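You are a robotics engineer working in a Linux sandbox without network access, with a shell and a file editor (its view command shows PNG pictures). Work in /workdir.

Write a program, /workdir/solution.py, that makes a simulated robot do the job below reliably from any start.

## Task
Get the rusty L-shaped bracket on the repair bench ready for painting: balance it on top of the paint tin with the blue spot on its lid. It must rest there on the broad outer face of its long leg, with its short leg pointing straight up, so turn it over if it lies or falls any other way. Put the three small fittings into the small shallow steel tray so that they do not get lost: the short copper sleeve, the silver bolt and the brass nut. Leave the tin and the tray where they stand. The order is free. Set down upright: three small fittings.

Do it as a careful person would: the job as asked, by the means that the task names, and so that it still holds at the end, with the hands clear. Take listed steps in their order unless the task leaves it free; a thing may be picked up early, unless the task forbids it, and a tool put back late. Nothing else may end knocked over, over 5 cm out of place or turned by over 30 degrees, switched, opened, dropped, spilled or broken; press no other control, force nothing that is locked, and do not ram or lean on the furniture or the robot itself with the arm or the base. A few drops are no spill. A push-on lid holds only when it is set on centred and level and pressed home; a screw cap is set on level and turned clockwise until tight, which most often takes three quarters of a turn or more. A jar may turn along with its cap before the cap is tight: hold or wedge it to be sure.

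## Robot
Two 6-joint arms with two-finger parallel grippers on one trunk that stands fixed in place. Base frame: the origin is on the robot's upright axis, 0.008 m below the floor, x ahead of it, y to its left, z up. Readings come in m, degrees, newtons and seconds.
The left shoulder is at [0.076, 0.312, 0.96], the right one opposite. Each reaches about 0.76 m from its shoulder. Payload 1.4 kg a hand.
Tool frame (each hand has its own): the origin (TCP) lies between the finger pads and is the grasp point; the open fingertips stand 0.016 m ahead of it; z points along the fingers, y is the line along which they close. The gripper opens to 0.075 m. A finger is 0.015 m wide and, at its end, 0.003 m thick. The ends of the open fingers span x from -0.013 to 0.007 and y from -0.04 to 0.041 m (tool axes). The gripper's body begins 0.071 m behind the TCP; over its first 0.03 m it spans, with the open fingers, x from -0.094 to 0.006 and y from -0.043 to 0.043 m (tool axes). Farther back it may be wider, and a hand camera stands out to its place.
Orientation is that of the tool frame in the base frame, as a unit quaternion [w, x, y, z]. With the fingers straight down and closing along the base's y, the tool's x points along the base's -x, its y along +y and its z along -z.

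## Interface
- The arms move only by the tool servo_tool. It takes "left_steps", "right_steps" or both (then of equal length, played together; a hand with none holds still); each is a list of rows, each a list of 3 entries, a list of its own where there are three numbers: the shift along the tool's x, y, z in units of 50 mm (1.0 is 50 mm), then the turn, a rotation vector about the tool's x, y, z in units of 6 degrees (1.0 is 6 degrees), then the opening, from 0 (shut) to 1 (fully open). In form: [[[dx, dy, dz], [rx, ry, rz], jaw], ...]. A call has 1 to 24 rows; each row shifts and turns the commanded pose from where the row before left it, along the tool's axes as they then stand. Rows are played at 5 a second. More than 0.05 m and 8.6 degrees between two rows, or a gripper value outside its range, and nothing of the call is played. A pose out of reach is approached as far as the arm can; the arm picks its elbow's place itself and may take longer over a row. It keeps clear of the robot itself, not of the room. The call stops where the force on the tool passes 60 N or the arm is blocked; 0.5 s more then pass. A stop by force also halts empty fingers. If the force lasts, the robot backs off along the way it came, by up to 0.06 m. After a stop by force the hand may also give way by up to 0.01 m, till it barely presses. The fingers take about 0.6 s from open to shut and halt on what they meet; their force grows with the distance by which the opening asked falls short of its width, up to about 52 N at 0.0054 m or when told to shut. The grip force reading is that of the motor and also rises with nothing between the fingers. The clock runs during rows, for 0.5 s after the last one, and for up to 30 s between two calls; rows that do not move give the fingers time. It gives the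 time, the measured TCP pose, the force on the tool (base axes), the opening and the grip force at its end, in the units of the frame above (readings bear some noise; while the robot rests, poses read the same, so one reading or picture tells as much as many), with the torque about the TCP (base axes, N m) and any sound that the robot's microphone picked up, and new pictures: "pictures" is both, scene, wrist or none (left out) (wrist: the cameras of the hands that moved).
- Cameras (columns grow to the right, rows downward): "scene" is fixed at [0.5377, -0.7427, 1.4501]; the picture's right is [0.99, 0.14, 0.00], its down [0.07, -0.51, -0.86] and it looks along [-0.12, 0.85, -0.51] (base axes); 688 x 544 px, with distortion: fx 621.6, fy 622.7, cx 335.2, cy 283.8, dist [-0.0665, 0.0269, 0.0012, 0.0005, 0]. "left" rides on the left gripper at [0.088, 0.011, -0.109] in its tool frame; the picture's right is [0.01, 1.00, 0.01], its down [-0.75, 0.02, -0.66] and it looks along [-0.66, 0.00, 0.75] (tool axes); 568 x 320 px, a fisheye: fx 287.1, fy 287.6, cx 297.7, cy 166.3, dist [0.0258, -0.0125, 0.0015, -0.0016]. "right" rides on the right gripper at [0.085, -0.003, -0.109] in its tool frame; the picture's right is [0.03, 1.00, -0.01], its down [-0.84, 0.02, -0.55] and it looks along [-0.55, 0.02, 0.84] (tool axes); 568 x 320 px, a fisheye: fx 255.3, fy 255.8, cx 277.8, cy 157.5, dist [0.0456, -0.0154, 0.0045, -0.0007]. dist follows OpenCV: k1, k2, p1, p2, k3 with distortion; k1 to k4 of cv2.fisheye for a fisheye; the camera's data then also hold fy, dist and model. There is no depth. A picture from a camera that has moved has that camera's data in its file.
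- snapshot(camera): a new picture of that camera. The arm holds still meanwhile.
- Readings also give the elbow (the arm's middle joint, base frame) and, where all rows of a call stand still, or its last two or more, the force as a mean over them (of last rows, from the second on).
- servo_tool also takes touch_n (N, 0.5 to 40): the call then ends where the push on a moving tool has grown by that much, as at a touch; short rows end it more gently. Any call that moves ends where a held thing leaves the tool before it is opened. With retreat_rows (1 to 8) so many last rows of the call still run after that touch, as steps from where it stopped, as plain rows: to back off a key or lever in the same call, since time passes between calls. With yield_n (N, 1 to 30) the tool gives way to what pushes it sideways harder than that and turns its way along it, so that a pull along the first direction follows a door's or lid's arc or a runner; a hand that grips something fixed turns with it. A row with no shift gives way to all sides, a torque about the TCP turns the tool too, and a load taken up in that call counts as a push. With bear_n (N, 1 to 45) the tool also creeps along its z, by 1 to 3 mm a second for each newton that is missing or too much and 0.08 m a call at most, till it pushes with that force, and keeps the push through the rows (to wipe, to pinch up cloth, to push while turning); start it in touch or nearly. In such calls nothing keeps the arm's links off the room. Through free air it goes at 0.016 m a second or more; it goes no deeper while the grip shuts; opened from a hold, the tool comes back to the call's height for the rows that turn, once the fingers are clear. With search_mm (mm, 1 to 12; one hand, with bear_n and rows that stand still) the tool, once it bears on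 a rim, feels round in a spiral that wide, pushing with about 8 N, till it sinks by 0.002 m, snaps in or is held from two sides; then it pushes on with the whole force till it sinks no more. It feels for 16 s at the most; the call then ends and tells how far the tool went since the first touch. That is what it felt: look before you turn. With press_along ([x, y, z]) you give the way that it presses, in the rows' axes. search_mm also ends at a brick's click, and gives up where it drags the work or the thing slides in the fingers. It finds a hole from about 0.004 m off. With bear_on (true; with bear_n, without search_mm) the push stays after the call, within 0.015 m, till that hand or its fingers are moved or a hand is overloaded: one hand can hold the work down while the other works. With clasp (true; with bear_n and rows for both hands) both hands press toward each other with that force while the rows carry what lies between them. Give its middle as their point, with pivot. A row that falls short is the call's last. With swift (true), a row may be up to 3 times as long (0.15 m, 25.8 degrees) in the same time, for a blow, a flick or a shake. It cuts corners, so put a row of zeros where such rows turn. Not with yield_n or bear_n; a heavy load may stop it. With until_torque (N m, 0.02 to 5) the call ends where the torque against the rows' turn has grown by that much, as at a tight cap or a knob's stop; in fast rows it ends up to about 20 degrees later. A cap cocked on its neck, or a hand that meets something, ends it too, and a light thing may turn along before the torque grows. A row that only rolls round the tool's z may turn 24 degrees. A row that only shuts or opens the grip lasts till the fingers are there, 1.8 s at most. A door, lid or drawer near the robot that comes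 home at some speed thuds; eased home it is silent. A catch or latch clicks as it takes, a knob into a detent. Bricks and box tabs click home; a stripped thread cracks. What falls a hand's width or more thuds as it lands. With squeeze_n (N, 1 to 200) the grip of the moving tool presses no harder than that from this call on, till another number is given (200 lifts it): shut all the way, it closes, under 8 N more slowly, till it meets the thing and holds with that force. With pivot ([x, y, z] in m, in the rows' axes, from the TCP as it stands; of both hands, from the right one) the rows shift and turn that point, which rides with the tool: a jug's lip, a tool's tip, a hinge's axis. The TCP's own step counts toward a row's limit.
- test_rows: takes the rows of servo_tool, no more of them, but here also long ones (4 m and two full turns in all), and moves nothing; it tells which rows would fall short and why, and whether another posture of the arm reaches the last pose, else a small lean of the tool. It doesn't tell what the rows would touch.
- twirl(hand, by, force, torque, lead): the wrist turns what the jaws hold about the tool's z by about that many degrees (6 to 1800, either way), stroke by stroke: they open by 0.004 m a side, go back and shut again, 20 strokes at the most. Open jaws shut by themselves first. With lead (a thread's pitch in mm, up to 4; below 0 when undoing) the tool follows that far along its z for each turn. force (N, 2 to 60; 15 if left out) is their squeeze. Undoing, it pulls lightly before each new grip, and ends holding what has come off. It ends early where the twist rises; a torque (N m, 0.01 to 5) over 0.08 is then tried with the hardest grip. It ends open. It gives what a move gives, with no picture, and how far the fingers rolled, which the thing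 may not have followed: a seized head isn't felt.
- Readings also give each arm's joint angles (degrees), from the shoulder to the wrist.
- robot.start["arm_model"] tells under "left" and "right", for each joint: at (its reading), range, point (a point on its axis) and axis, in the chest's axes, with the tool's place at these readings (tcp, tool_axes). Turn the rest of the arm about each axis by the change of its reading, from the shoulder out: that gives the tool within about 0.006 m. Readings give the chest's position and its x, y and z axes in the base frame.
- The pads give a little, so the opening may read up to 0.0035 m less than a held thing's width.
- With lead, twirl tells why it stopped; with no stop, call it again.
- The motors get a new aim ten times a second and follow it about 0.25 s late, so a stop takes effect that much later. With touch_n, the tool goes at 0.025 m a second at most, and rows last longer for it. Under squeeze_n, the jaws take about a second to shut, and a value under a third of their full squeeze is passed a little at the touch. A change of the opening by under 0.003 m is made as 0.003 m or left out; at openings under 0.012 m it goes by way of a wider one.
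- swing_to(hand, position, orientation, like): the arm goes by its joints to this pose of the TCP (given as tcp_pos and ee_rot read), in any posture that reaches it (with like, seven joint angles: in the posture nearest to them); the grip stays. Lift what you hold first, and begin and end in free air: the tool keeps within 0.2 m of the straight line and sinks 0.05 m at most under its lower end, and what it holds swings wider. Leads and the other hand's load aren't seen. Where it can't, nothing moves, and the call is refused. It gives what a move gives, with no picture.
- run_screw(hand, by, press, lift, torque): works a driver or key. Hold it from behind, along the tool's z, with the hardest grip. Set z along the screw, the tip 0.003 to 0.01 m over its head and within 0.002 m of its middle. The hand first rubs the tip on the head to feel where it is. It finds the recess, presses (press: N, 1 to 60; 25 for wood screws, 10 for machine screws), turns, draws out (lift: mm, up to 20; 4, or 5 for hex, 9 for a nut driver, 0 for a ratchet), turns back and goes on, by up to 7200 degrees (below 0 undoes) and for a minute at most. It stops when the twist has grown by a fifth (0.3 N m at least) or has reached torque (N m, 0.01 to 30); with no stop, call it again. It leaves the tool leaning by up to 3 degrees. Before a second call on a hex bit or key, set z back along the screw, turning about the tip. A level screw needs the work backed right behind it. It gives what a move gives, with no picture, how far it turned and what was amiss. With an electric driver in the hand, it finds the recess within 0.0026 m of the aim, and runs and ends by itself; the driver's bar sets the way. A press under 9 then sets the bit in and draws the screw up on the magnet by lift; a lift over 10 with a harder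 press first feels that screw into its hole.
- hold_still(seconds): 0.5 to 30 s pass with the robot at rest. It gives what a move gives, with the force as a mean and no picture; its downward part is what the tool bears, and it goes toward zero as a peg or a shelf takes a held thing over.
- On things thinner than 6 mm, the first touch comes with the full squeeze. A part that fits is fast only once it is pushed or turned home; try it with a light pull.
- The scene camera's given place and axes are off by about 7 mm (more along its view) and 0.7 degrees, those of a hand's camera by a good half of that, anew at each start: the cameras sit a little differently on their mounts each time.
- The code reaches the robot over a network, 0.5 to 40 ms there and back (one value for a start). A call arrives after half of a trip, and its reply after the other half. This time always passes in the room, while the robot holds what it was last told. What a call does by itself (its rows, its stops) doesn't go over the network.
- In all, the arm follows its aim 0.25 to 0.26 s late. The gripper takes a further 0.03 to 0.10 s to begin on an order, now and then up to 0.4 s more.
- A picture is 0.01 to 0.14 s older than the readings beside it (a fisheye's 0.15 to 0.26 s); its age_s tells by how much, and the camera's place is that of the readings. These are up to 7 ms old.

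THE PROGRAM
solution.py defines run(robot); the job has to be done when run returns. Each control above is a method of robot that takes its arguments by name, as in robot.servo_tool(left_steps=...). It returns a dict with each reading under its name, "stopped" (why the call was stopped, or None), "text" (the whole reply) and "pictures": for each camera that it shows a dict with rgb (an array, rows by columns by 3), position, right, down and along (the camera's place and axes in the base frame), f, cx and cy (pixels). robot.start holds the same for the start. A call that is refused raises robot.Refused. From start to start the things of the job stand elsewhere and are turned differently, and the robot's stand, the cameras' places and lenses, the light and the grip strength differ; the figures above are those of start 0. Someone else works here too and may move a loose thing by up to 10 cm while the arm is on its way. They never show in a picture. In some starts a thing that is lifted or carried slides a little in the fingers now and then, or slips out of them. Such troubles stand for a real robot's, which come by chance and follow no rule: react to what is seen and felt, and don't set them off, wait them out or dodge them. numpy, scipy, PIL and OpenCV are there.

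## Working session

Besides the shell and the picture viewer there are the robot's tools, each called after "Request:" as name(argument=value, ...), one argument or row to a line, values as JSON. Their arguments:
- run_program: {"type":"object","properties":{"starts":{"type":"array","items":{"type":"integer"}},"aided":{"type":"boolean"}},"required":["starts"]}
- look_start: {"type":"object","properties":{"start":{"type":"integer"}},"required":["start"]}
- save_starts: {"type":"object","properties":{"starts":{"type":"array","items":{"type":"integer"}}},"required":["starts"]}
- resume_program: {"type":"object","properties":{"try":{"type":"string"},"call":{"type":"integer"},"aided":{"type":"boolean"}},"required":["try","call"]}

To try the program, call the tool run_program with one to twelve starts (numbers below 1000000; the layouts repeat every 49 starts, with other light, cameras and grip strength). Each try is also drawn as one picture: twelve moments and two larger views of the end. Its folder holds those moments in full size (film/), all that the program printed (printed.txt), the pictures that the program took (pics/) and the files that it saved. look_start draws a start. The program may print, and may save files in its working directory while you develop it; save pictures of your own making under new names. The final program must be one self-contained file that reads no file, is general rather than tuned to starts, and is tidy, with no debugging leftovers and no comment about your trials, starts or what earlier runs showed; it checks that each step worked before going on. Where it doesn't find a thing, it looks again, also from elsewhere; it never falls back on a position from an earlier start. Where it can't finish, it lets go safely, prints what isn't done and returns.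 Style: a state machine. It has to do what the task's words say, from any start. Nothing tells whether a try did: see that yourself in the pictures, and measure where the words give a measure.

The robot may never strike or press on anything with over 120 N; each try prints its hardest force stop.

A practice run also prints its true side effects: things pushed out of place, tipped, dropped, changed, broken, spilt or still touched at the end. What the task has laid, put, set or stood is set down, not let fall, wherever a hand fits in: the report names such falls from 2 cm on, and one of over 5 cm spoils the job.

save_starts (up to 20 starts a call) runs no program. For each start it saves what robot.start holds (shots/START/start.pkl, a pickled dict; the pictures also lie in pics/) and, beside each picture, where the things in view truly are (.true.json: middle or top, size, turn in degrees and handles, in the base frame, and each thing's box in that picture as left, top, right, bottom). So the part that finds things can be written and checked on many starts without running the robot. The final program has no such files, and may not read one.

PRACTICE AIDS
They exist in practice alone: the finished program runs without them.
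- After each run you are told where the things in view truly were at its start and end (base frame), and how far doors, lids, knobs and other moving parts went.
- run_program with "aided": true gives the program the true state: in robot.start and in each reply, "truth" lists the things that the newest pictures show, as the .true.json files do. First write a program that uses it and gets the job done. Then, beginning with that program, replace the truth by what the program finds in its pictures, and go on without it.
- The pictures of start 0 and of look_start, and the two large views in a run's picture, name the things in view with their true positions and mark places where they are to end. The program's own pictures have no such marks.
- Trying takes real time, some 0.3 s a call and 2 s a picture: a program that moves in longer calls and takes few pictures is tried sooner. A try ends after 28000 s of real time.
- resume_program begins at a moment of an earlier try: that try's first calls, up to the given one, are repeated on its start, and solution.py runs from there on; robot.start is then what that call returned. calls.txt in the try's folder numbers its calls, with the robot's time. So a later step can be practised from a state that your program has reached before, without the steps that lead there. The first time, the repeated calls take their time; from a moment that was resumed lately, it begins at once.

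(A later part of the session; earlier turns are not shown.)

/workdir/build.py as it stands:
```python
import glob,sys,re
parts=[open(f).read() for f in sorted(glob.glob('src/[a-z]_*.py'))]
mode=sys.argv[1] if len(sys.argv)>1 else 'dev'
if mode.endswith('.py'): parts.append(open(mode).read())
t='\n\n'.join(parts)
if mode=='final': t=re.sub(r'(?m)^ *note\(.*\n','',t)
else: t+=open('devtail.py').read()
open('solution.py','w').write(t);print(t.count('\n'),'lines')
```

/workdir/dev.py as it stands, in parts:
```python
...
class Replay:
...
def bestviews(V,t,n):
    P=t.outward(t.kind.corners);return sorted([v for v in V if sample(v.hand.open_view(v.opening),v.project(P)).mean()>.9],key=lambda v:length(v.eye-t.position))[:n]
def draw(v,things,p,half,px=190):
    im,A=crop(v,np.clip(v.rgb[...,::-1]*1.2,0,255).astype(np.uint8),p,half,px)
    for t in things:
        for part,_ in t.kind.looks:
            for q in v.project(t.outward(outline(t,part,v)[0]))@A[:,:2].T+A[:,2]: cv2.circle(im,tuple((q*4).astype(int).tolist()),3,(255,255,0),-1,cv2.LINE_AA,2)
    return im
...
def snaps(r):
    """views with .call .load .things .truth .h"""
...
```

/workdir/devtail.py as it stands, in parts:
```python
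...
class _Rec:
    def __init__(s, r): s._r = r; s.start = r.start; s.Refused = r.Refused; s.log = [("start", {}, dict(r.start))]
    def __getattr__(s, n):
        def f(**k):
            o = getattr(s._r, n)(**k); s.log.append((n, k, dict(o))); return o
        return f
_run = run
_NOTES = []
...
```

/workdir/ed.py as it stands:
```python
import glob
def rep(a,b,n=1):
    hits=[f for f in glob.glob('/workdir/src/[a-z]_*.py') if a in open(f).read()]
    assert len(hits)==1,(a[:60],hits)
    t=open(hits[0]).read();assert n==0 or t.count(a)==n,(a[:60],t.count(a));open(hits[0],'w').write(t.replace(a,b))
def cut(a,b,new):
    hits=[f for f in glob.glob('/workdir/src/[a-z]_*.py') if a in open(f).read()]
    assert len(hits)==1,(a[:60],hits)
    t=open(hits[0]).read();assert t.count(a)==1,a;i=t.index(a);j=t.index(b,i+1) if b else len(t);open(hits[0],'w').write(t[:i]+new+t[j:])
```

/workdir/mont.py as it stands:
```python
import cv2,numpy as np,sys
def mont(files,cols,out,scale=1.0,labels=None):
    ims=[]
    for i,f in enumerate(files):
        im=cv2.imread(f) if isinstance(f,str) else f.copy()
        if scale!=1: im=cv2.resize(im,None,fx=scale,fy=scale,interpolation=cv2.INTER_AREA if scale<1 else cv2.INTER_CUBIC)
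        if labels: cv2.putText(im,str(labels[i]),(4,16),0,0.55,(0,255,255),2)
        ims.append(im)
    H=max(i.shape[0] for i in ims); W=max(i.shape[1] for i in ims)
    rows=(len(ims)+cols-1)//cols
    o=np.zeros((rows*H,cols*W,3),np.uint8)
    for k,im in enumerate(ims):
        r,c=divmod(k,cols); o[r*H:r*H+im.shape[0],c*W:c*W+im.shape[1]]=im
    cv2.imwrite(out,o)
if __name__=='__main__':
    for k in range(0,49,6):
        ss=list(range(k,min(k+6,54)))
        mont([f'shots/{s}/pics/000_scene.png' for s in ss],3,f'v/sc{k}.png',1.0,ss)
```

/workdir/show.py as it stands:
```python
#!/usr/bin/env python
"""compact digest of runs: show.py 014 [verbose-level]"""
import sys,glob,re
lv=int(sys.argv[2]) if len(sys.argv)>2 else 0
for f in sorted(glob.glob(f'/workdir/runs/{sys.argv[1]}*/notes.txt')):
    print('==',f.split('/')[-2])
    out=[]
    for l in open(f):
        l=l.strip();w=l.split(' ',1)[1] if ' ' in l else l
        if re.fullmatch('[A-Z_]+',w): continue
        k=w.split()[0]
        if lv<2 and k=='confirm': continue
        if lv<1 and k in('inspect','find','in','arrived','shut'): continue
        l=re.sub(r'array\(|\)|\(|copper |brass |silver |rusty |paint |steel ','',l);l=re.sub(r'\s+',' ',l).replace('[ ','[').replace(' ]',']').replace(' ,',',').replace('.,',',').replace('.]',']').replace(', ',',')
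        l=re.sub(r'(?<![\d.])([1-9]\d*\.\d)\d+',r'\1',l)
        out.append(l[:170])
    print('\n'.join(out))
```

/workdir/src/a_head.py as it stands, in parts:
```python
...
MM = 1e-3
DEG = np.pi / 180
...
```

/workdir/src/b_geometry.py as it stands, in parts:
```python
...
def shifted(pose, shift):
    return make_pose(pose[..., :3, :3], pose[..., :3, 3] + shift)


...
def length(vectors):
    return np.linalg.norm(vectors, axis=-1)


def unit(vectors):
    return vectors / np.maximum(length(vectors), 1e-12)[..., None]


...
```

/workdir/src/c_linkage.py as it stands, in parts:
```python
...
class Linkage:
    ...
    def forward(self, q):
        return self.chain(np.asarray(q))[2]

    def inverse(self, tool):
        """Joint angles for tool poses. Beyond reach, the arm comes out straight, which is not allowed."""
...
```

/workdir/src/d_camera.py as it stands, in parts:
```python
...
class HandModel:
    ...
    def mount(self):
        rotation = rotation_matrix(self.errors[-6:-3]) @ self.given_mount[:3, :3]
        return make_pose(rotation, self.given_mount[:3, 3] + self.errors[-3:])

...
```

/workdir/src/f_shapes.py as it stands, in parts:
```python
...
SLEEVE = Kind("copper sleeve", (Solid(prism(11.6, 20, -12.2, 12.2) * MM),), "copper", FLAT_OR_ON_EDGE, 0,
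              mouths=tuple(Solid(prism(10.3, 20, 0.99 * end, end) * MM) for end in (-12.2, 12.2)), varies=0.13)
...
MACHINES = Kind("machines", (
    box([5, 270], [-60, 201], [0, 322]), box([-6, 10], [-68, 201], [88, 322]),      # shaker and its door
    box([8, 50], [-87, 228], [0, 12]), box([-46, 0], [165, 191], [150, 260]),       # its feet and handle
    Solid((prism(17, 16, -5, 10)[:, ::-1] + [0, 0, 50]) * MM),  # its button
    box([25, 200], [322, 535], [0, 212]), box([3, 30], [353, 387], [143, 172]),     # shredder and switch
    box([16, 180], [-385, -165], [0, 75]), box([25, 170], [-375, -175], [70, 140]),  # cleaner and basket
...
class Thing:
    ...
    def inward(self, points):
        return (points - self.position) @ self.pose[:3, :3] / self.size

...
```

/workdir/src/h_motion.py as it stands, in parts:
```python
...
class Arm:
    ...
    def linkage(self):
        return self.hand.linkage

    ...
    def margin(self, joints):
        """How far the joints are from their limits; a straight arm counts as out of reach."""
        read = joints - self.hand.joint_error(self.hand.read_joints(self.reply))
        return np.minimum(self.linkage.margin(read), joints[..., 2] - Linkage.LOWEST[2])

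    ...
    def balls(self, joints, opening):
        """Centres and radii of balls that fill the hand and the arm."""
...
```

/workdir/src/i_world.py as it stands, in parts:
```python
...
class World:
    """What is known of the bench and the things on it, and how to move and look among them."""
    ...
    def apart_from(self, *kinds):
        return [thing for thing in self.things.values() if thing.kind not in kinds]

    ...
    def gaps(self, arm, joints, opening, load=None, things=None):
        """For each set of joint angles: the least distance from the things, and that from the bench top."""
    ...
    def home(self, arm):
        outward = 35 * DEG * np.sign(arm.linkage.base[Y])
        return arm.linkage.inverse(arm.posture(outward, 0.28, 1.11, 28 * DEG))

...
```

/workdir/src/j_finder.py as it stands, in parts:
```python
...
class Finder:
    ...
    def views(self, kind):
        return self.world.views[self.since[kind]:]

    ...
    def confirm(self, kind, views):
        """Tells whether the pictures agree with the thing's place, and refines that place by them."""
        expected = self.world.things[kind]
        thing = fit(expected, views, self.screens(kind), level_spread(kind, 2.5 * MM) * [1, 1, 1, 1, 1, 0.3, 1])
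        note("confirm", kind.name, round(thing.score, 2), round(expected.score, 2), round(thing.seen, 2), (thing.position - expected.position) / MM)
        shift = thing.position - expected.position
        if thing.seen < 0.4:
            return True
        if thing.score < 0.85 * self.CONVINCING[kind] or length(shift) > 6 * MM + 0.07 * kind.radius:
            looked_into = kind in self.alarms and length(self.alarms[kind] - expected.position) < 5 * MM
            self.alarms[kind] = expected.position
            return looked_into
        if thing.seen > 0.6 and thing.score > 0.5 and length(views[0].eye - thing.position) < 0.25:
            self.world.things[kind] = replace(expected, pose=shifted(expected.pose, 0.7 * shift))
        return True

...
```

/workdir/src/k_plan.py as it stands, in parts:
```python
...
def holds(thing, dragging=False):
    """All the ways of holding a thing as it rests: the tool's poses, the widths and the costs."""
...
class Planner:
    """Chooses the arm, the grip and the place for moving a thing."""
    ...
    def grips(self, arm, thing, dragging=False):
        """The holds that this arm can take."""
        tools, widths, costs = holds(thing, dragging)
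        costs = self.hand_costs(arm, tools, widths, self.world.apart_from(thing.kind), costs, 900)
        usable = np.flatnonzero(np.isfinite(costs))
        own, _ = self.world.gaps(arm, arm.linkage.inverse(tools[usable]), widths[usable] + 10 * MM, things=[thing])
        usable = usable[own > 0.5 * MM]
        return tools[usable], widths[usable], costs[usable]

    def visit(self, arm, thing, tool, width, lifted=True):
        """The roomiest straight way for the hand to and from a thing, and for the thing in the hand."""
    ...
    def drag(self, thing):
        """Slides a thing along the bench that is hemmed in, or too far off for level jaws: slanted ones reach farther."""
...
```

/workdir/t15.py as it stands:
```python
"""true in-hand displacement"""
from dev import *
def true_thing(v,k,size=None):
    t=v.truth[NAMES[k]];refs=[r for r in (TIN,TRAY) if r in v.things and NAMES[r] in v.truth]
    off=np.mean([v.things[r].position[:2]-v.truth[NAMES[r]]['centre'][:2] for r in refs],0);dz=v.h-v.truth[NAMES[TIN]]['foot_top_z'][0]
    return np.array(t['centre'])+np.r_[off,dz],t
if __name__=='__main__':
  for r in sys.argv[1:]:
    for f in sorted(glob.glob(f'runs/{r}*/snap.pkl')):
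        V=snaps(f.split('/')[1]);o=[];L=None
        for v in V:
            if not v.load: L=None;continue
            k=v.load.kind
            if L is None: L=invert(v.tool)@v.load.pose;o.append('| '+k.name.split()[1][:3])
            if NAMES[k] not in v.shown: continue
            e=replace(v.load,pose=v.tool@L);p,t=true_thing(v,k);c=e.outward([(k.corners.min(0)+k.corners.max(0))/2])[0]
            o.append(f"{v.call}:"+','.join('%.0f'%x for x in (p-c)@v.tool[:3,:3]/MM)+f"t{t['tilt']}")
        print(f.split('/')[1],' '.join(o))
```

```bash
cd /workdir && cat >> dev.py <<'E'
def world_at(r,call=9999):
    """World as believed at the last picture before `call`, arms at home"""
    V=[v for v in snaps(r) if v.call<=call];W=World(Replay(r));W.calibration.height=V[-1].h;W.things.update(V[-1].things)
    for a in W.arms:
        a.hand=[v.hand for v in V if v.hand.side==a.side][-1]
        P=a.linkage.forward(W.home(a));a.reply=dict(a.reply,**{a.side+'_tcp_pos':P[:3,3],a.side+'_ee_rot':np.roll(Rotation.from_matrix(P[:3,:3]).as_quat(),1)})
    W.views.extend(V);return W
E
cat > t20.py <<'E'
from dev import *
W=world_at('016_start40');P=Planner(W);b=W.things[SLEEVE];a=W.arms[0]
print(a.hand.errors[:12]/DEG,a.hand.errors[12:15],b.position,length((b.position-a.linkage.base)[:2]),W.things[MACHINES].inward(b.position))
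T,w,c=holds(b,True);q=a.linkage.inverse(T);cam=(T@a.hand.mount[:,3])[:,2]-W.height;ok=(a.margin(q)>0)&(cam>.0);T,w,c,q,cam=T[ok],w[ok],c[ok],q[ok],cam[ok]
print(len(q))
g,bl=W.gaps(a,q,w+.01,things=W.apart_from(b.kind))
for k in np.argsort(-np.minimum(g,bl+.003))[:8]:
    C,R=a.balls(q[k],w[k]+.01)
    print((q[k]/DEG).round(),w[k].round(3),round(g[k]*1e3,1),round(bl[k]*1e3,1),round(cam[k]*1e3),(C[:,2]-R).argmin()-len(R),T[k,2,1].round(2),b.inward(T[k,:3,3])*1e3,P.visit(a,b,T[k],w[k],False) is not None)
print(len(P.grips(a,b,True)[0]))
mont([draw(v,[b],b.position,.07,400) for v in bestviews(W.views,b,4)],4,'v/a.png',1)
E
python t20.py
```

```text
[-0.277 -0.674  0.16  -2.642  0.06   1.859  0.055  0.107  0.261  0.678  0.04  -0.009] [-0.008  0.     0.002] [0.795 0.194 0.919] 0.7505115196309021 [-0.018  0.007  0.012]
440
[-11.  75.  25.  10.  -1.  45.] 0.031 2.0 0.2 13 -16 0.67 [-9.694  2.726 17.152] True
[-13.  74.  30.   3. -11.  48.] 0.031 2.0 -1.4 11 -16 0.74 [-10.215   1.386  16.518] True
[-13.  79.  20.  10. -12.  47.] 0.031 3.1 -1.9 12 -181 0.74 [-10.173   1.079  13.537] True
[-13.  79.  20.  10. -12.  47.] 0.031 3.1 -1.9 12 -181 0.74 [-10.173   1.079  13.537] True
[-13.  79.  20.  10. -12.  47.] 0.031 3.1 -1.9 12 -181 0.74 [-10.173   1.079  13.537] True
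[-13.  79.  20.  10. -12.  47.] 0.031 3.1 -1.9 12 -181 0.74 [-10.173   1.079  13.537] True
[-12.  72.  35.   2.  -3.  50.] 0.031 1.8 -1.9 12 -181 0.74 [-9.946  2.398 13.566] True
[-12.  74.  28.   7.  -5.  50.] 0.031 2.0 -1.9 15 -181 0.74 [-9.932  2.085 13.836] True
0
```

View /workdir/v/a.png

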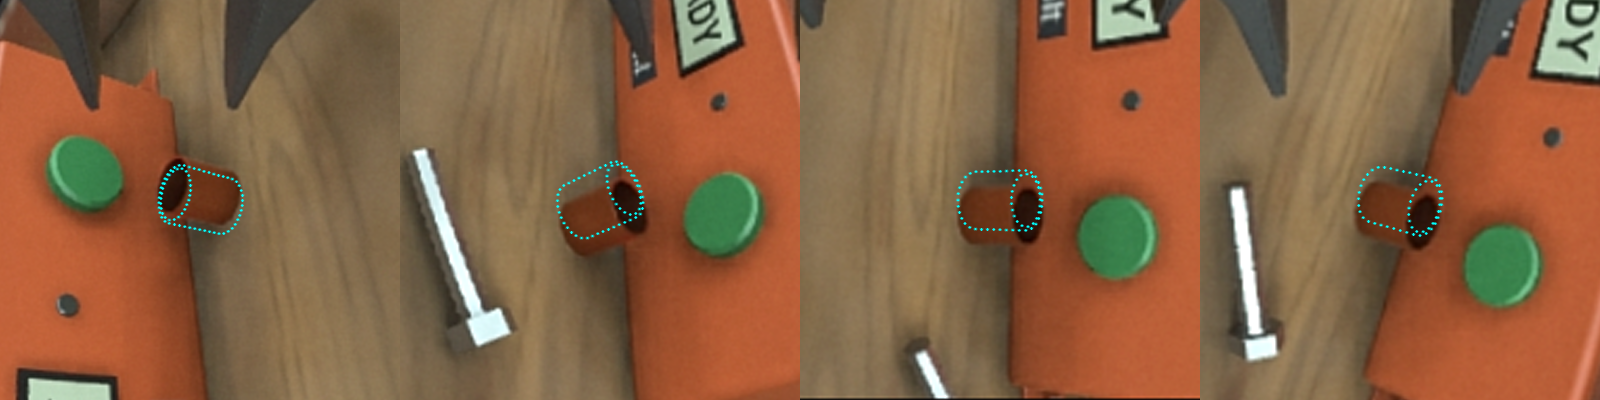

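```bash
cd /workdir && cat > te.py <<'E'
from ed import *
rep('''widths[usable] + 10 * MM, things=[thing])''','''widths[usable] + 20 * MM, things=[thing])''')
rep('''        shift = thing.position - expected.position
        if thing.seen < 0.4:
            return True
''','''        if thing.seen < 0.4:
            return True
        # A picture tells little about a shift along its line of sight.
        sights = unit(thing.position - np.array([view.eye for view in views]))
        shift = (np.eye(3) - sights.T @ sights / len(views)) @ (thing.position - expected.position)
''')
rep('''shifted(expected.pose, 0.7 * shift))''','''shifted(expected.pose, shift * [0.8, 0.8, 0]))''')
rep('''length(shift) > 6 * MM + 0.07 * kind.radius''','''length(shift) > 5 * MM + 0.05 * kind.radius''')
E
python te.py && python build.py dev && cat >> t20.py <<'E'
t=P.drag(b);print(t and ((a.linkage.inverse(t.take.tool)/DEG).round(),t.take.opening,t.width,t.take.tool[2,1],t.cost,t.placed.position))
E
python t20.py | tail -2; python show.py 016_start16 2 | sed -n 14,42p
```

```text
2109 lines
18
(array([-13.,  79.,  20.,  10., -12.,  47.]), np.float64(0.05685989322397997), np.float64(0.030859893223979966), np.float64(0.7431448254773944), np.float64(11.195551002199478), array([0.694, 0.237, 0.919]))
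[70] confirm sleeve 0.78 0.83 1.0 [-1.6 -0.977 0]
[70] inspect nut [0.84,0,0.83,0,0.83,0,0.82,0] [1.0,1.0,[0.493,0.105,0.908],[-0.145,-0.099,0]]
[75] confirm tray 0.75 0.8 0.9 [-0.496 0.179 0]
[75] confirm sleeve 0.8 0.83 1.0 [1.6 -0.309 0]
[75] confirm nut 0.86 0.84 1.0 [0.018 -0.434 0]
[75] inspect bolt [0.57,0,0.56,0,0.42,0,0.42,0] [1.0,0.999,[0.562,0.086,0.91],[-0.357,0.161,0]]
[75] plan bolt 0 tray left 12.9 w 9 [[-21,31,89,13,11,10],35,0.0,[-23,56,42,51,39,46],19,0.0]
[80] confirm tray 0.69 0.8 1.0 [-2.8 0.918 0]
[80] confirm sleeve 0.84 0.83 1.0 [-1.1 1.2 0]
[80] confirm nut 0.85 0.84 0.67 [-0.293 1.0 0]
[80] confirm bolt 0.53 0.57 1.0 [1.8 0.034 0]
[88] arrived -1.5 [1.1 -0.356 1.7] [-0.021 -0.111 0.003]
[89] shut 0.0085 0.0088 34.1
[91] in hand bolt 0.0 0.65 0.27 [-1.4 -0.191 5.7] [-1.7 -6.0 1.9]
[94] in hand bolt 0.64 0.63 0.22 [-2.1 0.289 -4.9] [-2.6 -10.6 0.239]
[94] confirm tray 0.69 0.8 1.0 [4.6 -2.0 0]
[94] confirm sleeve 0.0 0.83 0.0 [0.403 -1.5 0]
[94] confirm nut 0.0 0.84 0.0 [0.403 -1.5 0]
[94] replan True tray 0
[101] in hand bolt 0.67 0.7 0.29 [3.2 -0.002 -5.7] [-0.592 -0.081 1.0]
[101] confirm tray 0.72 0.8 1.0 [-0.87 1.1 0]
[101] confirm sleeve 0.81 0.83 0.77 [3.7 -1.1 0]
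[101] confirm nut 0.0 0.84 0.0 [0.403 -1.5 0]
[115] down -2.2 [-2.0 1.2 2.2] [9.1,-3.2,4.2]
[122] confirm tray 0.78 0.8 1.0 [-0.616 -0.326 0]
[122] confirm sleeve 0.0 0.83 0.0 [0.403 -1.5 0]
[122] confirm nut 0.82 0.84 1.0 [1.3 -1.1 0]
[122] inspect bolt [0.5,0,0.48,0,0.48,0,0.46,0] [1.0,1.0,[0.577,0.005,0.914],[4.5,3.1,0.007]]
[122] plan nut 0 tray left 5.8 w 21 [[-21,15,112,6,11,10],47,0.0,[-32,57,42,36,-20,-19],37,0.0]
```

Request:
resume_program(
  try="016_start40",
  call=273,
  aided=true,
)

```text
start 40: the program ran to its end; ended at 647 s after 0 calls; force stops 0; side effects: none; picture: runs/017_start40/film.png
truly, at the start (base frame, m): rusty bracket middle [0.644, -0.174, 0.939], turned -5.0 degrees; bedroom paint tin middle [0.738, -0.041, 0.97], turned 68.0 degrees; large bolt middle [0.771, 0.131, 0.915], turned 118.0 degrees; drip tray top [0.535, 0.196, 0.913], turned -94.0 degrees; large brass nut middle [0.517, 0.326, 0.914], turned -146.0 degrees; large coupling middle [0.796, 0.197, 0.921], turned 74.0 degrees; drip tray middle [0.535, 0.196, 0.916], turned -94.0 degrees; wire wheel switch middle [0.556, -0.624, 0.954], turned to -0.0 degrees (shut 0.0, open 50.0); wire wheel middle [0.654, -0.487, 1.059], turned to 0.0 degrees (shut 0.0, open 360.0); card stand middle [0.613, 0.68, 0.924], turned -124.0 degrees; paint shaker start button middle [0.812, 0.188, 0.959], slid to -0.0 (shut 0.0, open 0.004); expired card middle [0.646, 0.658, 0.962], turned -124.0 degrees; expired card middle [0.621, 0.675, 0.962], turned -124.0 degrees; expired card middle [0.6, 0.689, 0.962], turned -124.0 degrees; expired card middle [0.58, 0.703, 0.962], turned -124.0 degrees
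truly, at the end (base frame, m): rusty bracket middle [0.733, -0.045, 1.061], turned 28.0 degrees; bedroom paint tin middle [0.738, -0.041, 0.97], turned 68.0 degrees; large bolt middle [0.543, 0.216, 0.919], turned -156.0 degrees; drip tray top [0.535, 0.196, 0.913], turned -94.0 degrees; large brass nut middle [0.549, 0.192, 0.917], turned -153.0 degrees; large coupling middle [0.796, 0.197, 0.921], turned 74.0 degrees; wire wheel switch middle [0.556, -0.624, 0.954], turned to -0.0 degrees (shut 0.0, open 50.0); wire wheel middle [0.654, -0.487, 1.059], turned to 0.0 degrees (shut 0.0, open 360.0); expired card middle [0.58, 0.703, 0.962], turned -124.0 degrees; drip tray middle [0.535, 0.196, 0.916], turned -94.0 degrees; expired card middle [0.6, 0.689, 0.962], turned -124.0 degrees; expired card middle [0.621, 0.675, 0.962], turned -124.0 degrees; card stand middle [0.613, 0.68, 0.924], turned -124.0 degrees; expired card middle [0.646, 0.658, 0.962], turned -124.0 degrees
truly, parts that move: wire wheel switch turns from 0 (shut) to 50 (open) degrees: -0 at the start, -0 to -0 on the way, -0 at the end; wire wheel turns from 0 (shut) to 360 (open) degrees: 0 at the start, 0 to 0 on the way, 0 at the end; paint shaker start button slides from 0 (shut) to 4 (open) mm: -0 at the start, -0 to -0 on the way, -0 at the end; shredder switch turns from 0 (shut) to 50 (open) degrees: 0 at the start, 0 to 0 on the way, 0 at the end; paint shaker door turns from 0 (shut) to 110 (open) degrees: 0 at the start, 0 to 0 on the way, 0 at the end; paint shaker clamp slides from 0 (shut) to 36 (open) mm: 0 at the start, 0 to 0 on the way, 0 at the end; paint shaker cradle turns from -12 (shut) to 12 (open) degrees: 0 at the start, 0 to 0 on the way, 0 at the end; ultrasonic cleaner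 start button slides from 0 (shut) to 4 (open) mm: -0 at the start, -0 to -0 on the way, -0 at the end
most recent call last):
  File "solution.py", line 2105, in run
    try: _run(_REC)
         ~~~~^^^^^^
  File "solution.py", line 2078, in run
    Job(robot).run()
    ~~~^^^^^^^
  File "solution.py", line 1807, in __init__
    self.world = World(robot)
                 ~~~~~^^^^^^^
  File "solution.py", line 1105, in __init__
    self.arms = [Arm(robot, side) for side in ("left", "right")]
                 ~~~^^^^^^^^^^^^^
  File "solution.py", line 946, in __init__
    self.hand = HandModel(side, robot.start)
                ~~~~~~~~~^^^^^^^^^^^^^^^^^^^
  File "solution.py", line 242, in __init__
    picture = start["pictures"][side]
              ~~~~~~~~~~~~~~~~~^^^^^^
KeyError: 'left'
```

```bash
cd /workdir && python t15.py 016; ls runs | tail -2; python show.py 017 1 | cut -c1-150
```

```text
016_start14 | bol 90:-3,-2,3t4 97:-1,-4,3t3 | nut 135:-3,-3,2t1 139:-3,-3,3t1 | bra 176:-6,2,2t1 179:-2,-1,2t1 182:-2,0,2t1 | sle 245:-0,-0,-0t2 249:0,-1,2t1
016_start16 | bol 91:1,1,2t2 94:4,-3,-2t3 101:1,1,2t2 | nut 148:-1,-0,4t2 153:-1,-1,2t1 | sle 190:-1,-2,2t2 195:-1,-1,2t1 | bra 242:1,1,-0t2 247:1,2,1t1
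016_start19 | nut 90:2,2,-0t3 95:2,0,0t2 | sle 135:-0,1,1t2 139:0,1,3t1 | bra 175:-1,3,2t3 180:-1,3,1t2 | bol 260:3,-1,2t6 264:4,-2,1t5
016_start32 | bol 93:2,0,2t5 99:2,-1,2t4 | nut 137:-0,1,1t3 142:1,0,1t1 | sle 180:1,1,-0t1 183:1,0,-0t0 | bra 247:-2,-1,2t2 254:-1,1,2t2 | bra 294:-0,0,1t2 299:-0,1,0t1
016_start40 | nut 92:2,-3,-1t2 94:1,-3,-1t1 | bra 134:-2,-1,1t3 141:5,-0,3t5 | bol 244:0,0,4t4 249:-1,-1,4t7
016_start8 | nut 86:-3,-2,3t2 90:-1,0,3t2 | sle 122:-4,-1,5t2 129:-2,0,6t1 | bol 163:3,-3,0t5 167:3,0,1t6 | bra 200:2,-1,-3t2 203:-1,-1,-2t0
016_start8
017_start40
== 017_start40
[0] cpu 0
```

```bash
cd /workdir && python - <<'E'
t=open('devtail.py').read()
a='''    def __init__(s, r): s._r = r; s.start = r.start; s.Refused = r.Refused; s.log = [("start", {}, dict(r.start))]
'''
b='''    def __init__(s, r):
        s._r = r; s.start = r.start; s.Refused = r.Refused
        if not {"left", "right"} <= set(r.start["pictures"]):
            a, b = r.snapshot(camera="left"), r.snapshot(camera="right"); s.start = {**r.start, "pictures": {**a["pictures"], **b["pictures"]}}
        s.log = [("start", {}, dict(s.start))]
'''
if a in t: open('devtail.py','w').write(t.replace(a,b))
E
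python build.py dev
```

```text
2113 lines
```

Request:
run_program(
  starts=[40,44,33,35,28,47],
  aided=true,
)

```text
start 40: the program ran to its end; ended at 983 s after 487 calls; force stops 0; side effects: none; picture: runs/018_start40/film.png
truly, at the start (base frame, m): rusty bracket middle [0.644, -0.174, 0.939], turned -5.0 degrees; bedroom paint tin middle [0.738, -0.041, 0.97], turned 68.0 degrees; large bolt middle [0.771, 0.131, 0.915], turned 118.0 degrees; drip tray top [0.535, 0.196, 0.913], turned -94.0 degrees; large brass nut middle [0.517, 0.326, 0.914], turned -146.0 degrees; large coupling middle [0.796, 0.197, 0.921], turned 74.0 degrees; drip tray middle [0.535, 0.196, 0.916], turned -94.0 degrees; wire wheel switch middle [0.556, -0.624, 0.954], turned to -0.0 degrees (shut 0.0, open 50.0); wire wheel middle [0.654, -0.487, 1.059], turned to 0.0 degrees (shut 0.0, open 360.0); card stand middle [0.613, 0.68, 0.924], turned -124.0 degrees; paint shaker start button middle [0.812, 0.188, 0.959], slid to -0.0 (shut 0.0, open 0.004); expired card middle [0.646, 0.658, 0.962], turned -124.0 degrees; expired card middle [0.621, 0.675, 0.962], turned -124.0 degrees; expired card middle [0.6, 0.689, 0.962], turned -124.0 degrees; expired card middle [0.58, 0.703, 0.962], turned -124.0 degrees
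truly, at the end (base frame, m): rusty bracket middle [0.742, -0.045, 1.061], turned 24.0 degrees; bedroom paint tin middle [0.738, -0.041, 0.97], turned 68.0 degrees; large bolt middle [0.759, 0.144, 0.915], turned 124.0 degrees; drip tray top [0.535, 0.196, 0.913], turned -94.0 degrees; large brass nut middle [0.55, 0.193, 0.917], turned -155.0 degrees; large coupling middle [0.806, 0.208, 0.921], turned 76.0 degrees; wire wheel switch middle [0.556, -0.624, 0.954], turned to -0.0 degrees (shut 0.0, open 50.0); wire wheel middle [0.654, -0.487, 1.059], turned to 0.0 degrees (shut 0.0, open 360.0); expired card middle [0.58, 0.703, 0.962], turned -124.0 degrees; drip tray middle [0.535, 0.196, 0.916], turned -94.0 degrees; expired card middle [0.6, 0.689, 0.962], turned -124.0 degrees; expired card middle [0.621, 0.675, 0.962], turned -124.0 degrees; card stand middle [0.613, 0.68, 0.924], turned -124.0 degrees; expired card middle [0.646, 0.658, 0.962], turned -124.0 degrees
truly, parts that move: wire wheel switch turns from 0 (shut) to 50 (open) degrees: -0 at the start, -0 to -0 on the way, -0 at the end; wire wheel turns from 0 (shut) to 360 (open) degrees: 0 at the start, 0 to 0 on the way, 0 at the end; paint shaker start button slides from 0 (shut) to 4 (open) mm: -0 at the start, -0 to 2.7 on the way, -0 at the end; shredder switch turns from 0 (shut) to 50 (open) degrees: 0 at the start, 0 to 0 on the way, 0 at the end; paint shaker door turns from 0 (shut) to 110 (open) degrees: 0 at the start, 0 to 0 on the way, 0 at the end; paint shaker clamp slides from 0 (shut) to 36 (open) mm: 0 at the start, 0 to 0 on the way, 0 at the end; ultrasonic cleaner start button slides from 0 (shut) to 4 (open) mm: -0 at the start, -0 to -0 on the way, -0 at the end; spare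 nuts drawer slides from 0 (shut) to 112 (open) mm: 0 at the start, 0 to 0 on the way, 0 at the end
APPROACH: the silver bolt is not where it was
GRIP: the fingers did not meet the silver bolt as they should
GRIP: the fingers did not meet the silver bolt as they should
GRIP: the fingers did not meet the silver bolt as they should
GRIP: the fingers did not meet the silver bolt as they should
GRIP: the fingers did not meet the silver bolt as they should
GRIP: the hand was held up on its way to the copper sleeve
GRIP: the left hand was held off its way
GRIP: the hand was held up on its way to the copper sleeve
GRIP: the fingers did not meet the copper sleeve as they should
GRIP: the hand was held up on its way to the copper sleeve
GRIP: the hand was held up on its way to the copper sleeve
Not done: the silver bolt does not rest upright in the steel tray.
Not done: the copper sleeve does not rest upright in the steel tray.

start 44: the program ran to its end; ended at 544 s after 248 calls; force stops 0; side effects: none; picture: runs/018_start44/film.png
truly, at the start (base frame, m): rusty bracket middle [0.624, -0.258, 0.929], turned -105.0 degrees; bedroom paint tin middle [0.478, -0.209, 0.96], turned -29.0 degrees; large bolt middle [0.569, -0.045, 0.905], turned 133.0 degrees; drip tray top [0.417, 0.001, 0.903], turned -48.0 degrees; large brass nut middle [0.478, 0.111, 0.904], turned -168.0 degrees; large coupling middle [0.593, 0.188, 0.911], turned 85.0 degrees; expired card middle [0.429, 0.383, 0.952], turned -131.0 degrees; expired card middle [0.447, 0.367, 0.952], turned -131.0 degrees; expired card middle [0.466, 0.351, 0.952], turned -131.0 degrees; card stand middle [0.459, 0.357, 0.914], turned -131.0 degrees; expired card middle [0.489, 0.331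, 0.952], turned -131.0 degrees; drip tray middle [0.417, 0.001, 0.906], turned -48.0 degrees; lid middle [0.387, 0.82, 1.003], turned -84.0 degrees; empty jar middle [0.387, 0.82, 0.943], turned -84.0 degrees; ultrasonic cleaner start button middle [0.743, -0.328, 0.939], slid to -0.0 (shut 0.0, open 0.004); shredder switch middle [0.677, 0.37, 1.057], turned to 0.0 degrees (shut 0.0, open 50.0)
truly, at the end (base frame, m): rusty bracket middle [0.487, -0.219, 1.051], turned -69.0 degrees; bedroom paint tin middle [0.478, -0.209, 0.96], turned -29.0 degrees; large bolt middle [0.416, 0.001, 0.909], turned -139.0 degrees; drip tray top [0.417, 0.001, 0.903], turned -48.0 degrees; large brass nut middle [0.401, 0.019, 0.907], turned 163.0 degrees; large coupling middle [0.436, -0.02, 0.915], turned 35.0 degrees; expired card middle [0.429, 0.383, 0.952], turned -131.0 degrees; expired card middle [0.447, 0.367, 0.952], turned -131.0 degrees; expired card middle [0.466, 0.351, 0.952], turned -131.0 degrees; card stand middle [0.459, 0.357, 0.914], turned -131.0 degrees; expired card middle [0.489, 0.331, 0.952], turned -131.0 degrees; shredder switch middle [0.677, 0.37, 1.057], turned to 0.0 degrees (shut 0.0, open 50.0)
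truly, parts that move: ultrasonic cleaner start button slides from 0 (shut) to 4 (open) mm: -0 at the start, -0 to -0 on the way, -0 at the end; shredder switch turns from 0 (shut) to 50 (open) degrees: 0 at the start, 0 to 0 on the way, 0 at the end; wire wheel turns from 0 (shut) to 360 (open) degrees: 0 at the start, 0 to 0 on the way, 0 at the end; paint shaker door turns from 0 (shut) to 110 (open) degrees: 0 at the start, 0 to 0 on the way, 0 at the end; sunflower seed drawer slides from 0 (shut) to 120 (open) mm: 0 at the start, 0 to 0 on the way, 0 at the end; paint shaker start button slides from 0 (shut) to 4 (open) mm: -0 at the start, -0 to -0 on the way, -0 at the end; paint shaker cradle turns from -12 (shut) to 12 (open) degrees: 0 at the start, 0 to 0 on the way, 0 at the end; cucumber seed drawer slides from 0 (shut) to 120 (open) mm: 0 at the start, 0 to 0 on the way, 0 at the end
Done: the bracket rests on the tin and the fittings are in the tray.

start 33: the program ran to its end; ended at 724 s after 376 calls; force stops 0; side effects: none; picture: runs/018_start33/film.png
truly, at the start (base frame, m): rusty bracket middle [0.729, -0.318, 0.925], turned 145.0 degrees; bedroom paint tin middle [0.586, -0.105, 0.956], turned -100.0 degrees; large bolt middle [0.549, 0.106, 0.901], turned -102.0 degrees; drip tray top [0.463, 0.092, 0.899], turned 76.0 degrees; large brass nut middle [0.645, 0.263, 0.9], turned 65.0 degrees; large coupling middle [0.584, 0.206, 0.908], turned 102.0 degrees; drip tray middle [0.463, 0.092, 0.902], turned 76.0 degrees; card stand middle [0.444, 0.582, 0.91], turned -105.0 degrees; expired card middle [0.406, 0.592, 0.948], turned -105.0 degrees; expired card middle [0.43, 0.586, 0.948], turned -105.0 degrees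; expired card middle [0.453, 0.579, 0.948], turned -105.0 degrees; expired card middle [0.483, 0.571, 0.948], turned -105.0 degrees; wire wheel middle [0.636, -0.529, 1.045], turned to 0.0 degrees (shut 0.0, open 360.0); paint shaker start button middle [0.715, 0.16, 0.945], slid to -0.0 (shut 0.0, open 0.004)
truly, at the end (base frame, m): rusty bracket middle [0.574, -0.111, 1.047], turned -158.0 degrees; bedroom paint tin middle [0.587, -0.105, 0.956], turned -100.0 degrees; large bolt middle [0.462, 0.082, 0.905], turned -27.0 degrees; drip tray top [0.462, 0.085, 0.899], turned 76.0 degrees; large brass nut middle [0.456, 0.059, 0.904], turned -75.0 degrees; large coupling middle [0.474, 0.113, 0.912], turned 27.0 degrees; expired card middle [0.406, 0.592, 0.948], turned -105.0 degrees; expired card middle [0.43, 0.586, 0.948], turned -105.0 degrees; expired card middle [0.453, 0.579, 0.948], turned -105.0 degrees; expired card middle [0.483, 0.571, 0.948], turned -105.0 degrees; card stand middle [0.444, 0.582, 0.91], turned -105.0 degrees; wire wheel middle [0.636, -0.529, 1.045], turned to 0.0 degrees (shut 0.0, open 360.0); wire wheel switch middle [0.554, -0.677, 0.94], turned to -0.0 degrees (shut 0.0, open 50.0); shredder switch middle [0.722, 0.531, 1.053], turned to 0.0 degrees (shut 0.0, open 50.0)
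truly, parts that move: wire wheel turns from 0 (shut) to 360 (open) degrees: 0 at the start, 0 to 0 on the way, 0 at the end; paint shaker start button slides from 0 (shut) to 4 (open) mm: -0 at the start, -0 to -0 on the way, -0 at the end; shredder switch turns from 0 (shut) to 50 (open) degrees: 0 at the start, 0 to 0 on the way, 0 at the end; wire wheel switch turns from 0 (shut) to 50 (open) degrees: -0 at the start, -0 to -0 on the way, -0 at the end; paint shaker door turns from 0 (shut) to 110 (open) degrees: 0 at the start, 0 to 0 on the way, 0 at the end; ultrasonic cleaner start button slides from 0 (shut) to 4 (open) mm: -0 at the start, -0 to -0 on the way, -0 at the end; paint shaker cradle turns from -12 (shut) to 12 (open) degrees: 0 at the start, 0 to 0 on the way, 0 at the end; spare washers drawer slides from 0 (shut) to 112 (open) mm: 0 at the start, 0 to 0 on the way, 0 at the end
Done: the bracket rests on the tin and the fittings are in the tray.

start 35: the program ran to its end; ended at 768 s after 315 calls; force stops 0; side effects: none; picture: runs/018_start35/film.png
truly, at the start (base frame, m): rusty bracket middle [0.502, -0.37, 0.934], turned -122.0 degrees; bedroom paint tin middle [0.576, -0.091, 0.965], turned -127.0 degrees; large bolt middle [0.718, 0.094, 0.91], turned -18.0 degrees; drip tray top [0.416, 0.028, 0.908], turned -141.0 degrees; large brass nut middle [0.491, 0.221, 0.909], turned -138.0 degrees; large coupling middle [0.565, 0.241, 0.916], turned -5.0 degrees; wire wheel switch middle [0.48, -0.634, 0.949], turned to -0.0 degrees (shut 0.0, open 50.0); drip tray middle [0.416, 0.028, 0.911], turned -141.0 degrees; expired card middle [0.433, 0.599, 0.957], turned -102.0 degrees; wire wheel middle [0.572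, -0.492, 1.054], turned to 0.0 degrees (shut 0.0, open 360.0); expired card middle [0.457, 0.594, 0.957], turned -102.0 degrees; expired card middle [0.481, 0.589, 0.957], turned -102.0 degrees; card stand middle [0.472, 0.591, 0.919], turned -102.0 degrees; expired card middle [0.511, 0.583, 0.957], turned -102.0 degrees; paint shaker door middle [0.701, 0.263, 1.109], turned to 0.0 degrees (shut 0.0, open 110.0); paint shaker start button middle [0.7, 0.189, 0.954], slid to -0.0 (shut 0.0, open 0.004)
truly, at the end (base frame, m): rusty bracket middle [0.58, -0.104, 1.056], turned -63.0 degrees; bedroom paint tin middle [0.576, -0.091, 0.965], turned -127.0 degrees; large bolt middle [0.776, 0.064, 0.91], turned -16.0 degrees; drip tray top [0.416, 0.028, 0.908], turned -141.0 degrees; large brass nut middle [0.427, 0.014, 0.913], turned 159.0 degrees; large coupling middle [0.427, 0.048, 0.92], turned -71.0 degrees; expired card middle [0.433, 0.599, 0.957], turned -102.0 degrees; expired card middle [0.457, 0.594, 0.957], turned -102.0 degrees; expired card middle [0.481, 0.589, 0.957], turned -102.0 degrees; wire wheel middle [0.572, -0.492, 1.054], turned to 0.0 degrees (shut 0.0, open 360.0); expired card middle [0.511, 0.583, 0.957], turned -102.0 degrees; card stand middle [0.472, 0.591, 0.919], turned -102.0 degrees; wire wheel switch middle [0.48, -0.634, 0.949], turned to -0.0 degrees (shut 0.0, open 50.0); paint shaker door middle [0.701, 0.263, 1.109], turned to 0.0 degrees (shut 0.0, open 110.0); shredder switch middle [0.734, 0.558, 1.062], turned to 0.0 degrees (shut 0.0, open 50.0)
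truly, parts that move: wire wheel switch turns from 0 (shut) to 50 (open) degrees: -0 at the start, -0 to -0 on the way, -0 at the end; wire wheel turns from 0 (shut) to 360 (open) degrees: 0 at the start, 0 to 0 on the way, 0 at the end; paint shaker door turns from 0 (shut) to 110 (open) degrees: 0 at the start, 0 to 0 on the way, 0 at the end; paint shaker start button slides from 0 (shut) to 4 (open) mm: -0 at the start, -0 to -0 on the way, -0 at the end; shredder switch turns from 0 (shut) to 50 (open) degrees: 0 at the start, 0 to 0 on the way, 0 at the end; ultrasonic cleaner start button slides from 0 (shut) to 4 (open) mm: -0 at the start, -0 to -0 on the way, -0 at the end; paint shaker clamp slides from 0 (shut) to 36 (open) mm: 0 at the start, 0 to 0 on the way, 0 at the end; paint shaker cradle turns from -12 (shut) to 12 (open) degrees: 0 at the start, 0 to 0 on the way, 0 at the end
APPROACH: the silver bolt is not where it was
Not done: the silver bolt does not rest upright in the steel tray.

start 28: the program ran to its end; ended at 741 s after 390 calls; force stops 0; side effects: none; picture: runs/018_start28/film.png
truly, at the start (base frame, m): rusty bracket middle [0.668, -0.374, 0.937], turned -101.0 degrees; bedroom paint tin middle [0.637, -0.131, 0.968], turned 8.0 degrees; large bolt middle [0.73, -0.037, 0.913], turned 26.0 degrees; drip tray top [0.502, 0.096, 0.91], turned 84.0 degrees; large brass nut middle [0.519, 0.27, 0.911], turned -125.0 degrees; large coupling middle [0.588, 0.116, 0.918], turned -155.0 degrees; expired card middle [0.534, 0.452, 0.96], turned -100.0 degrees; drip tray middle [0.502, 0.096, 0.913], turned 84.0 degrees; expired card middle [0.559, 0.448, 0.96], turned -100.0 degrees; card stand middle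 [0.574, 0.445, 0.922], turned -100.0 degrees; expired card middle [0.583, 0.443, 0.96], turned -100.0 degrees; expired card middle [0.613, 0.438, 0.96], turned -100.0 degrees; wire wheel switch middle [0.652, -0.769, 0.951], turned to -0.0 degrees (shut 0.0, open 50.0); wire wheel middle [0.732, -0.62, 1.057], turned to 0.0 degrees (shut 0.0, open 360.0)
truly, at the end (base frame, m): rusty bracket middle [0.649, -0.141, 1.059], turned -59.0 degrees; bedroom paint tin middle [0.637, -0.131, 0.968], turned 8.0 degrees; large bolt middle [0.749, -0.033, 0.913], turned 70.0 degrees; drip tray top [0.498, 0.09, 0.91], turned 86.0 degrees; large brass nut middle [0.485, 0.09, 0.915], turned -154.0 degrees; large coupling middle [0.499, 0.058, 0.922], turned 146.0 degrees; expired card middle [0.534, 0.452, 0.96], turned -100.0 degrees; expired card middle [0.559, 0.448, 0.96], turned -100.0 degrees; expired card middle [0.583, 0.443, 0.96], turned -100.0 degrees; card stand middle [0.574, 0.445, 0.922], turned -100.0 degrees; expired card middle [0.613, 0.438, 0.96], turned -100.0 degrees
truly, parts that move: wire wheel switch turns from 0 (shut) to 50 (open) degrees: -0 at the start, -0 to -0 on the way, -0 at the end; wire wheel turns from 0 (shut) to 360 (open) degrees: 0 at the start, 0 to 0 on the way, 0 at the end; paint shaker door turns from 0 (shut) to 110 (open) degrees: 0 at the start, 0 to 0 on the way, 0 at the end; paint shaker start button slides from 0 (shut) to 4 (open) mm: -0 at the start, -0 to -0 on the way, -0 at the end; paint shaker clamp slides from 0 (shut) to 36 (open) mm: 0 at the start, 0 to 0 on the way, 0 at the end; ultrasonic cleaner start button slides from 0 (shut) to 4 (open) mm: -0 at the start, -0 to -0 on the way, -0 at the end; shredder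 switch turns from 0 (shut) to 50 (open) degrees: 0 at the start, 0 to 0 on the way, 0 at the end; paint shaker cradle turns from -12 (shut) to 12 (open) degrees: 0 at the start, 0 to 0 on the way, 0 at the end
GRIP: the fingers did not meet the silver bolt as they should
GRIP: the hand was held up on its way to the silver bolt
GRIP: the fingers did not meet the silver bolt as they should
GRIP: the hand was held up on its way to the silver bolt
GRIP: the fingers did not meet the silver bolt as they should
GRIP: the fingers did not meet the silver bolt as they should
Not done: the silver bolt does not rest upright in the steel tray.

start 47: the program ran to its end; ended at 505 s after 260 calls; force stops 0; side effects: none; picture: runs/018_start47/film.png
truly, at the start (base frame, m): rusty bracket middle [0.503, -0.556, 0.931], turned -14.0 degrees; bedroom paint tin middle [0.557, -0.373, 0.962], turned 106.0 degrees; large bolt middle [0.671, -0.032, 0.907], turned 53.0 degrees; drip tray top [0.563, -0.188, 0.905], turned 150.0 degrees; large brass nut middle [0.454, -0.036, 0.907], turned 93.0 degrees; large coupling middle [0.576, 0.028, 0.915], turned 121.0 degrees; wire wheel switch middle [0.523, -0.747, 0.946], turned to -0.0 degrees (shut 0.0, open 50.0); expired card middle [0.535, 0.55, 0.954], turned -79.0 degrees; expired card middle [0.559, 0.554, 0.954], turned -79.0 degrees; card stand middle [0.574, 0.557, 0.916], turned -79.0 degrees; expired card middle [0.583, 0.559, 0.954], turned -79.0 degrees; wire wheel middle [0.611, -0.603, 1.052], turned to 0.0 degrees (shut 0.0, open 360.0); expired card middle [0.613, 0.565, 0.954], turned -79.0 degrees
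truly, at the end (base frame, m): rusty bracket middle [0.567, -0.363, 1.053], turned 61.0 degrees; bedroom paint tin middle [0.557, -0.373, 0.962], turned 106.0 degrees; large bolt middle [0.59, -0.203, 0.911], turned 28.0 degrees; drip tray top [0.563, -0.189, 0.905], turned 150.0 degrees; large brass nut middle [0.539, -0.18, 0.911], turned 120.0 degrees; large coupling middle [0.542, -0.155, 0.918], turned 117.0 degrees; expired card middle [0.535, 0.55, 0.954], turned -79.0 degrees; expired card middle [0.559, 0.554, 0.954], turned -79.0 degrees; expired card middle [0.583, 0.559, 0.954], turned -79.0 degrees; card stand middle [0.574, 0.557, 0.916], turned -79.0 degrees; wire wheel middle [0.611, -0.603, 1.052], turned to 0.0 degrees (shut 0.0, open 360.0); expired card middle [0.613, 0.565, 0.954], turned -79.0 degrees; wire wheel switch middle [0.523, -0.747, 0.946], turned to -0.0 degrees (shut 0.0, open 50.0); drip tray middle [0.563, -0.189, 0.908], turned 150.0 degrees; shredder switch middle [0.745, 0.452, 1.059], turned to 0.0 degrees (shut 0.0, open 50.0)
truly, parts that move: wire wheel switch turns from 0 (shut) to 50 (open) degrees: -0 at the start, -0 to -0 on the way, -0 at the end; wire wheel turns from 0 (shut) to 360 (open) degrees: 0 at the start, 0 to 0 on the way, 0 at the end; paint shaker door turns from 0 (shut) to 110 (open) degrees: 0 at the start, 0 to 0 on the way, 0 at the end; paint shaker start button slides from 0 (shut) to 4 (open) mm: -0 at the start, -0 to -0 on the way, -0 at the end; shredder switch turns from 0 (shut) to 50 (open) degrees: 0 at the start, 0 to 0 on the way, 0 at the end; ultrasonic cleaner start button slides from 0 (shut) to 4 (open) mm: -0 at the start, -0 to -0 on the way, -0 at the end; paint shaker clamp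 slides from 0 (shut) to 36 (open) mm: 0 at the start, 0 to 0 on the way, 0 at the end; paint shaker cradle turns from -12 (shut) to 12 (open) degrees: 0 at the start, 0 to 0 on the way, 0 at the end
Done: the bracket rests on the tin and the fittings are in the tray.
```

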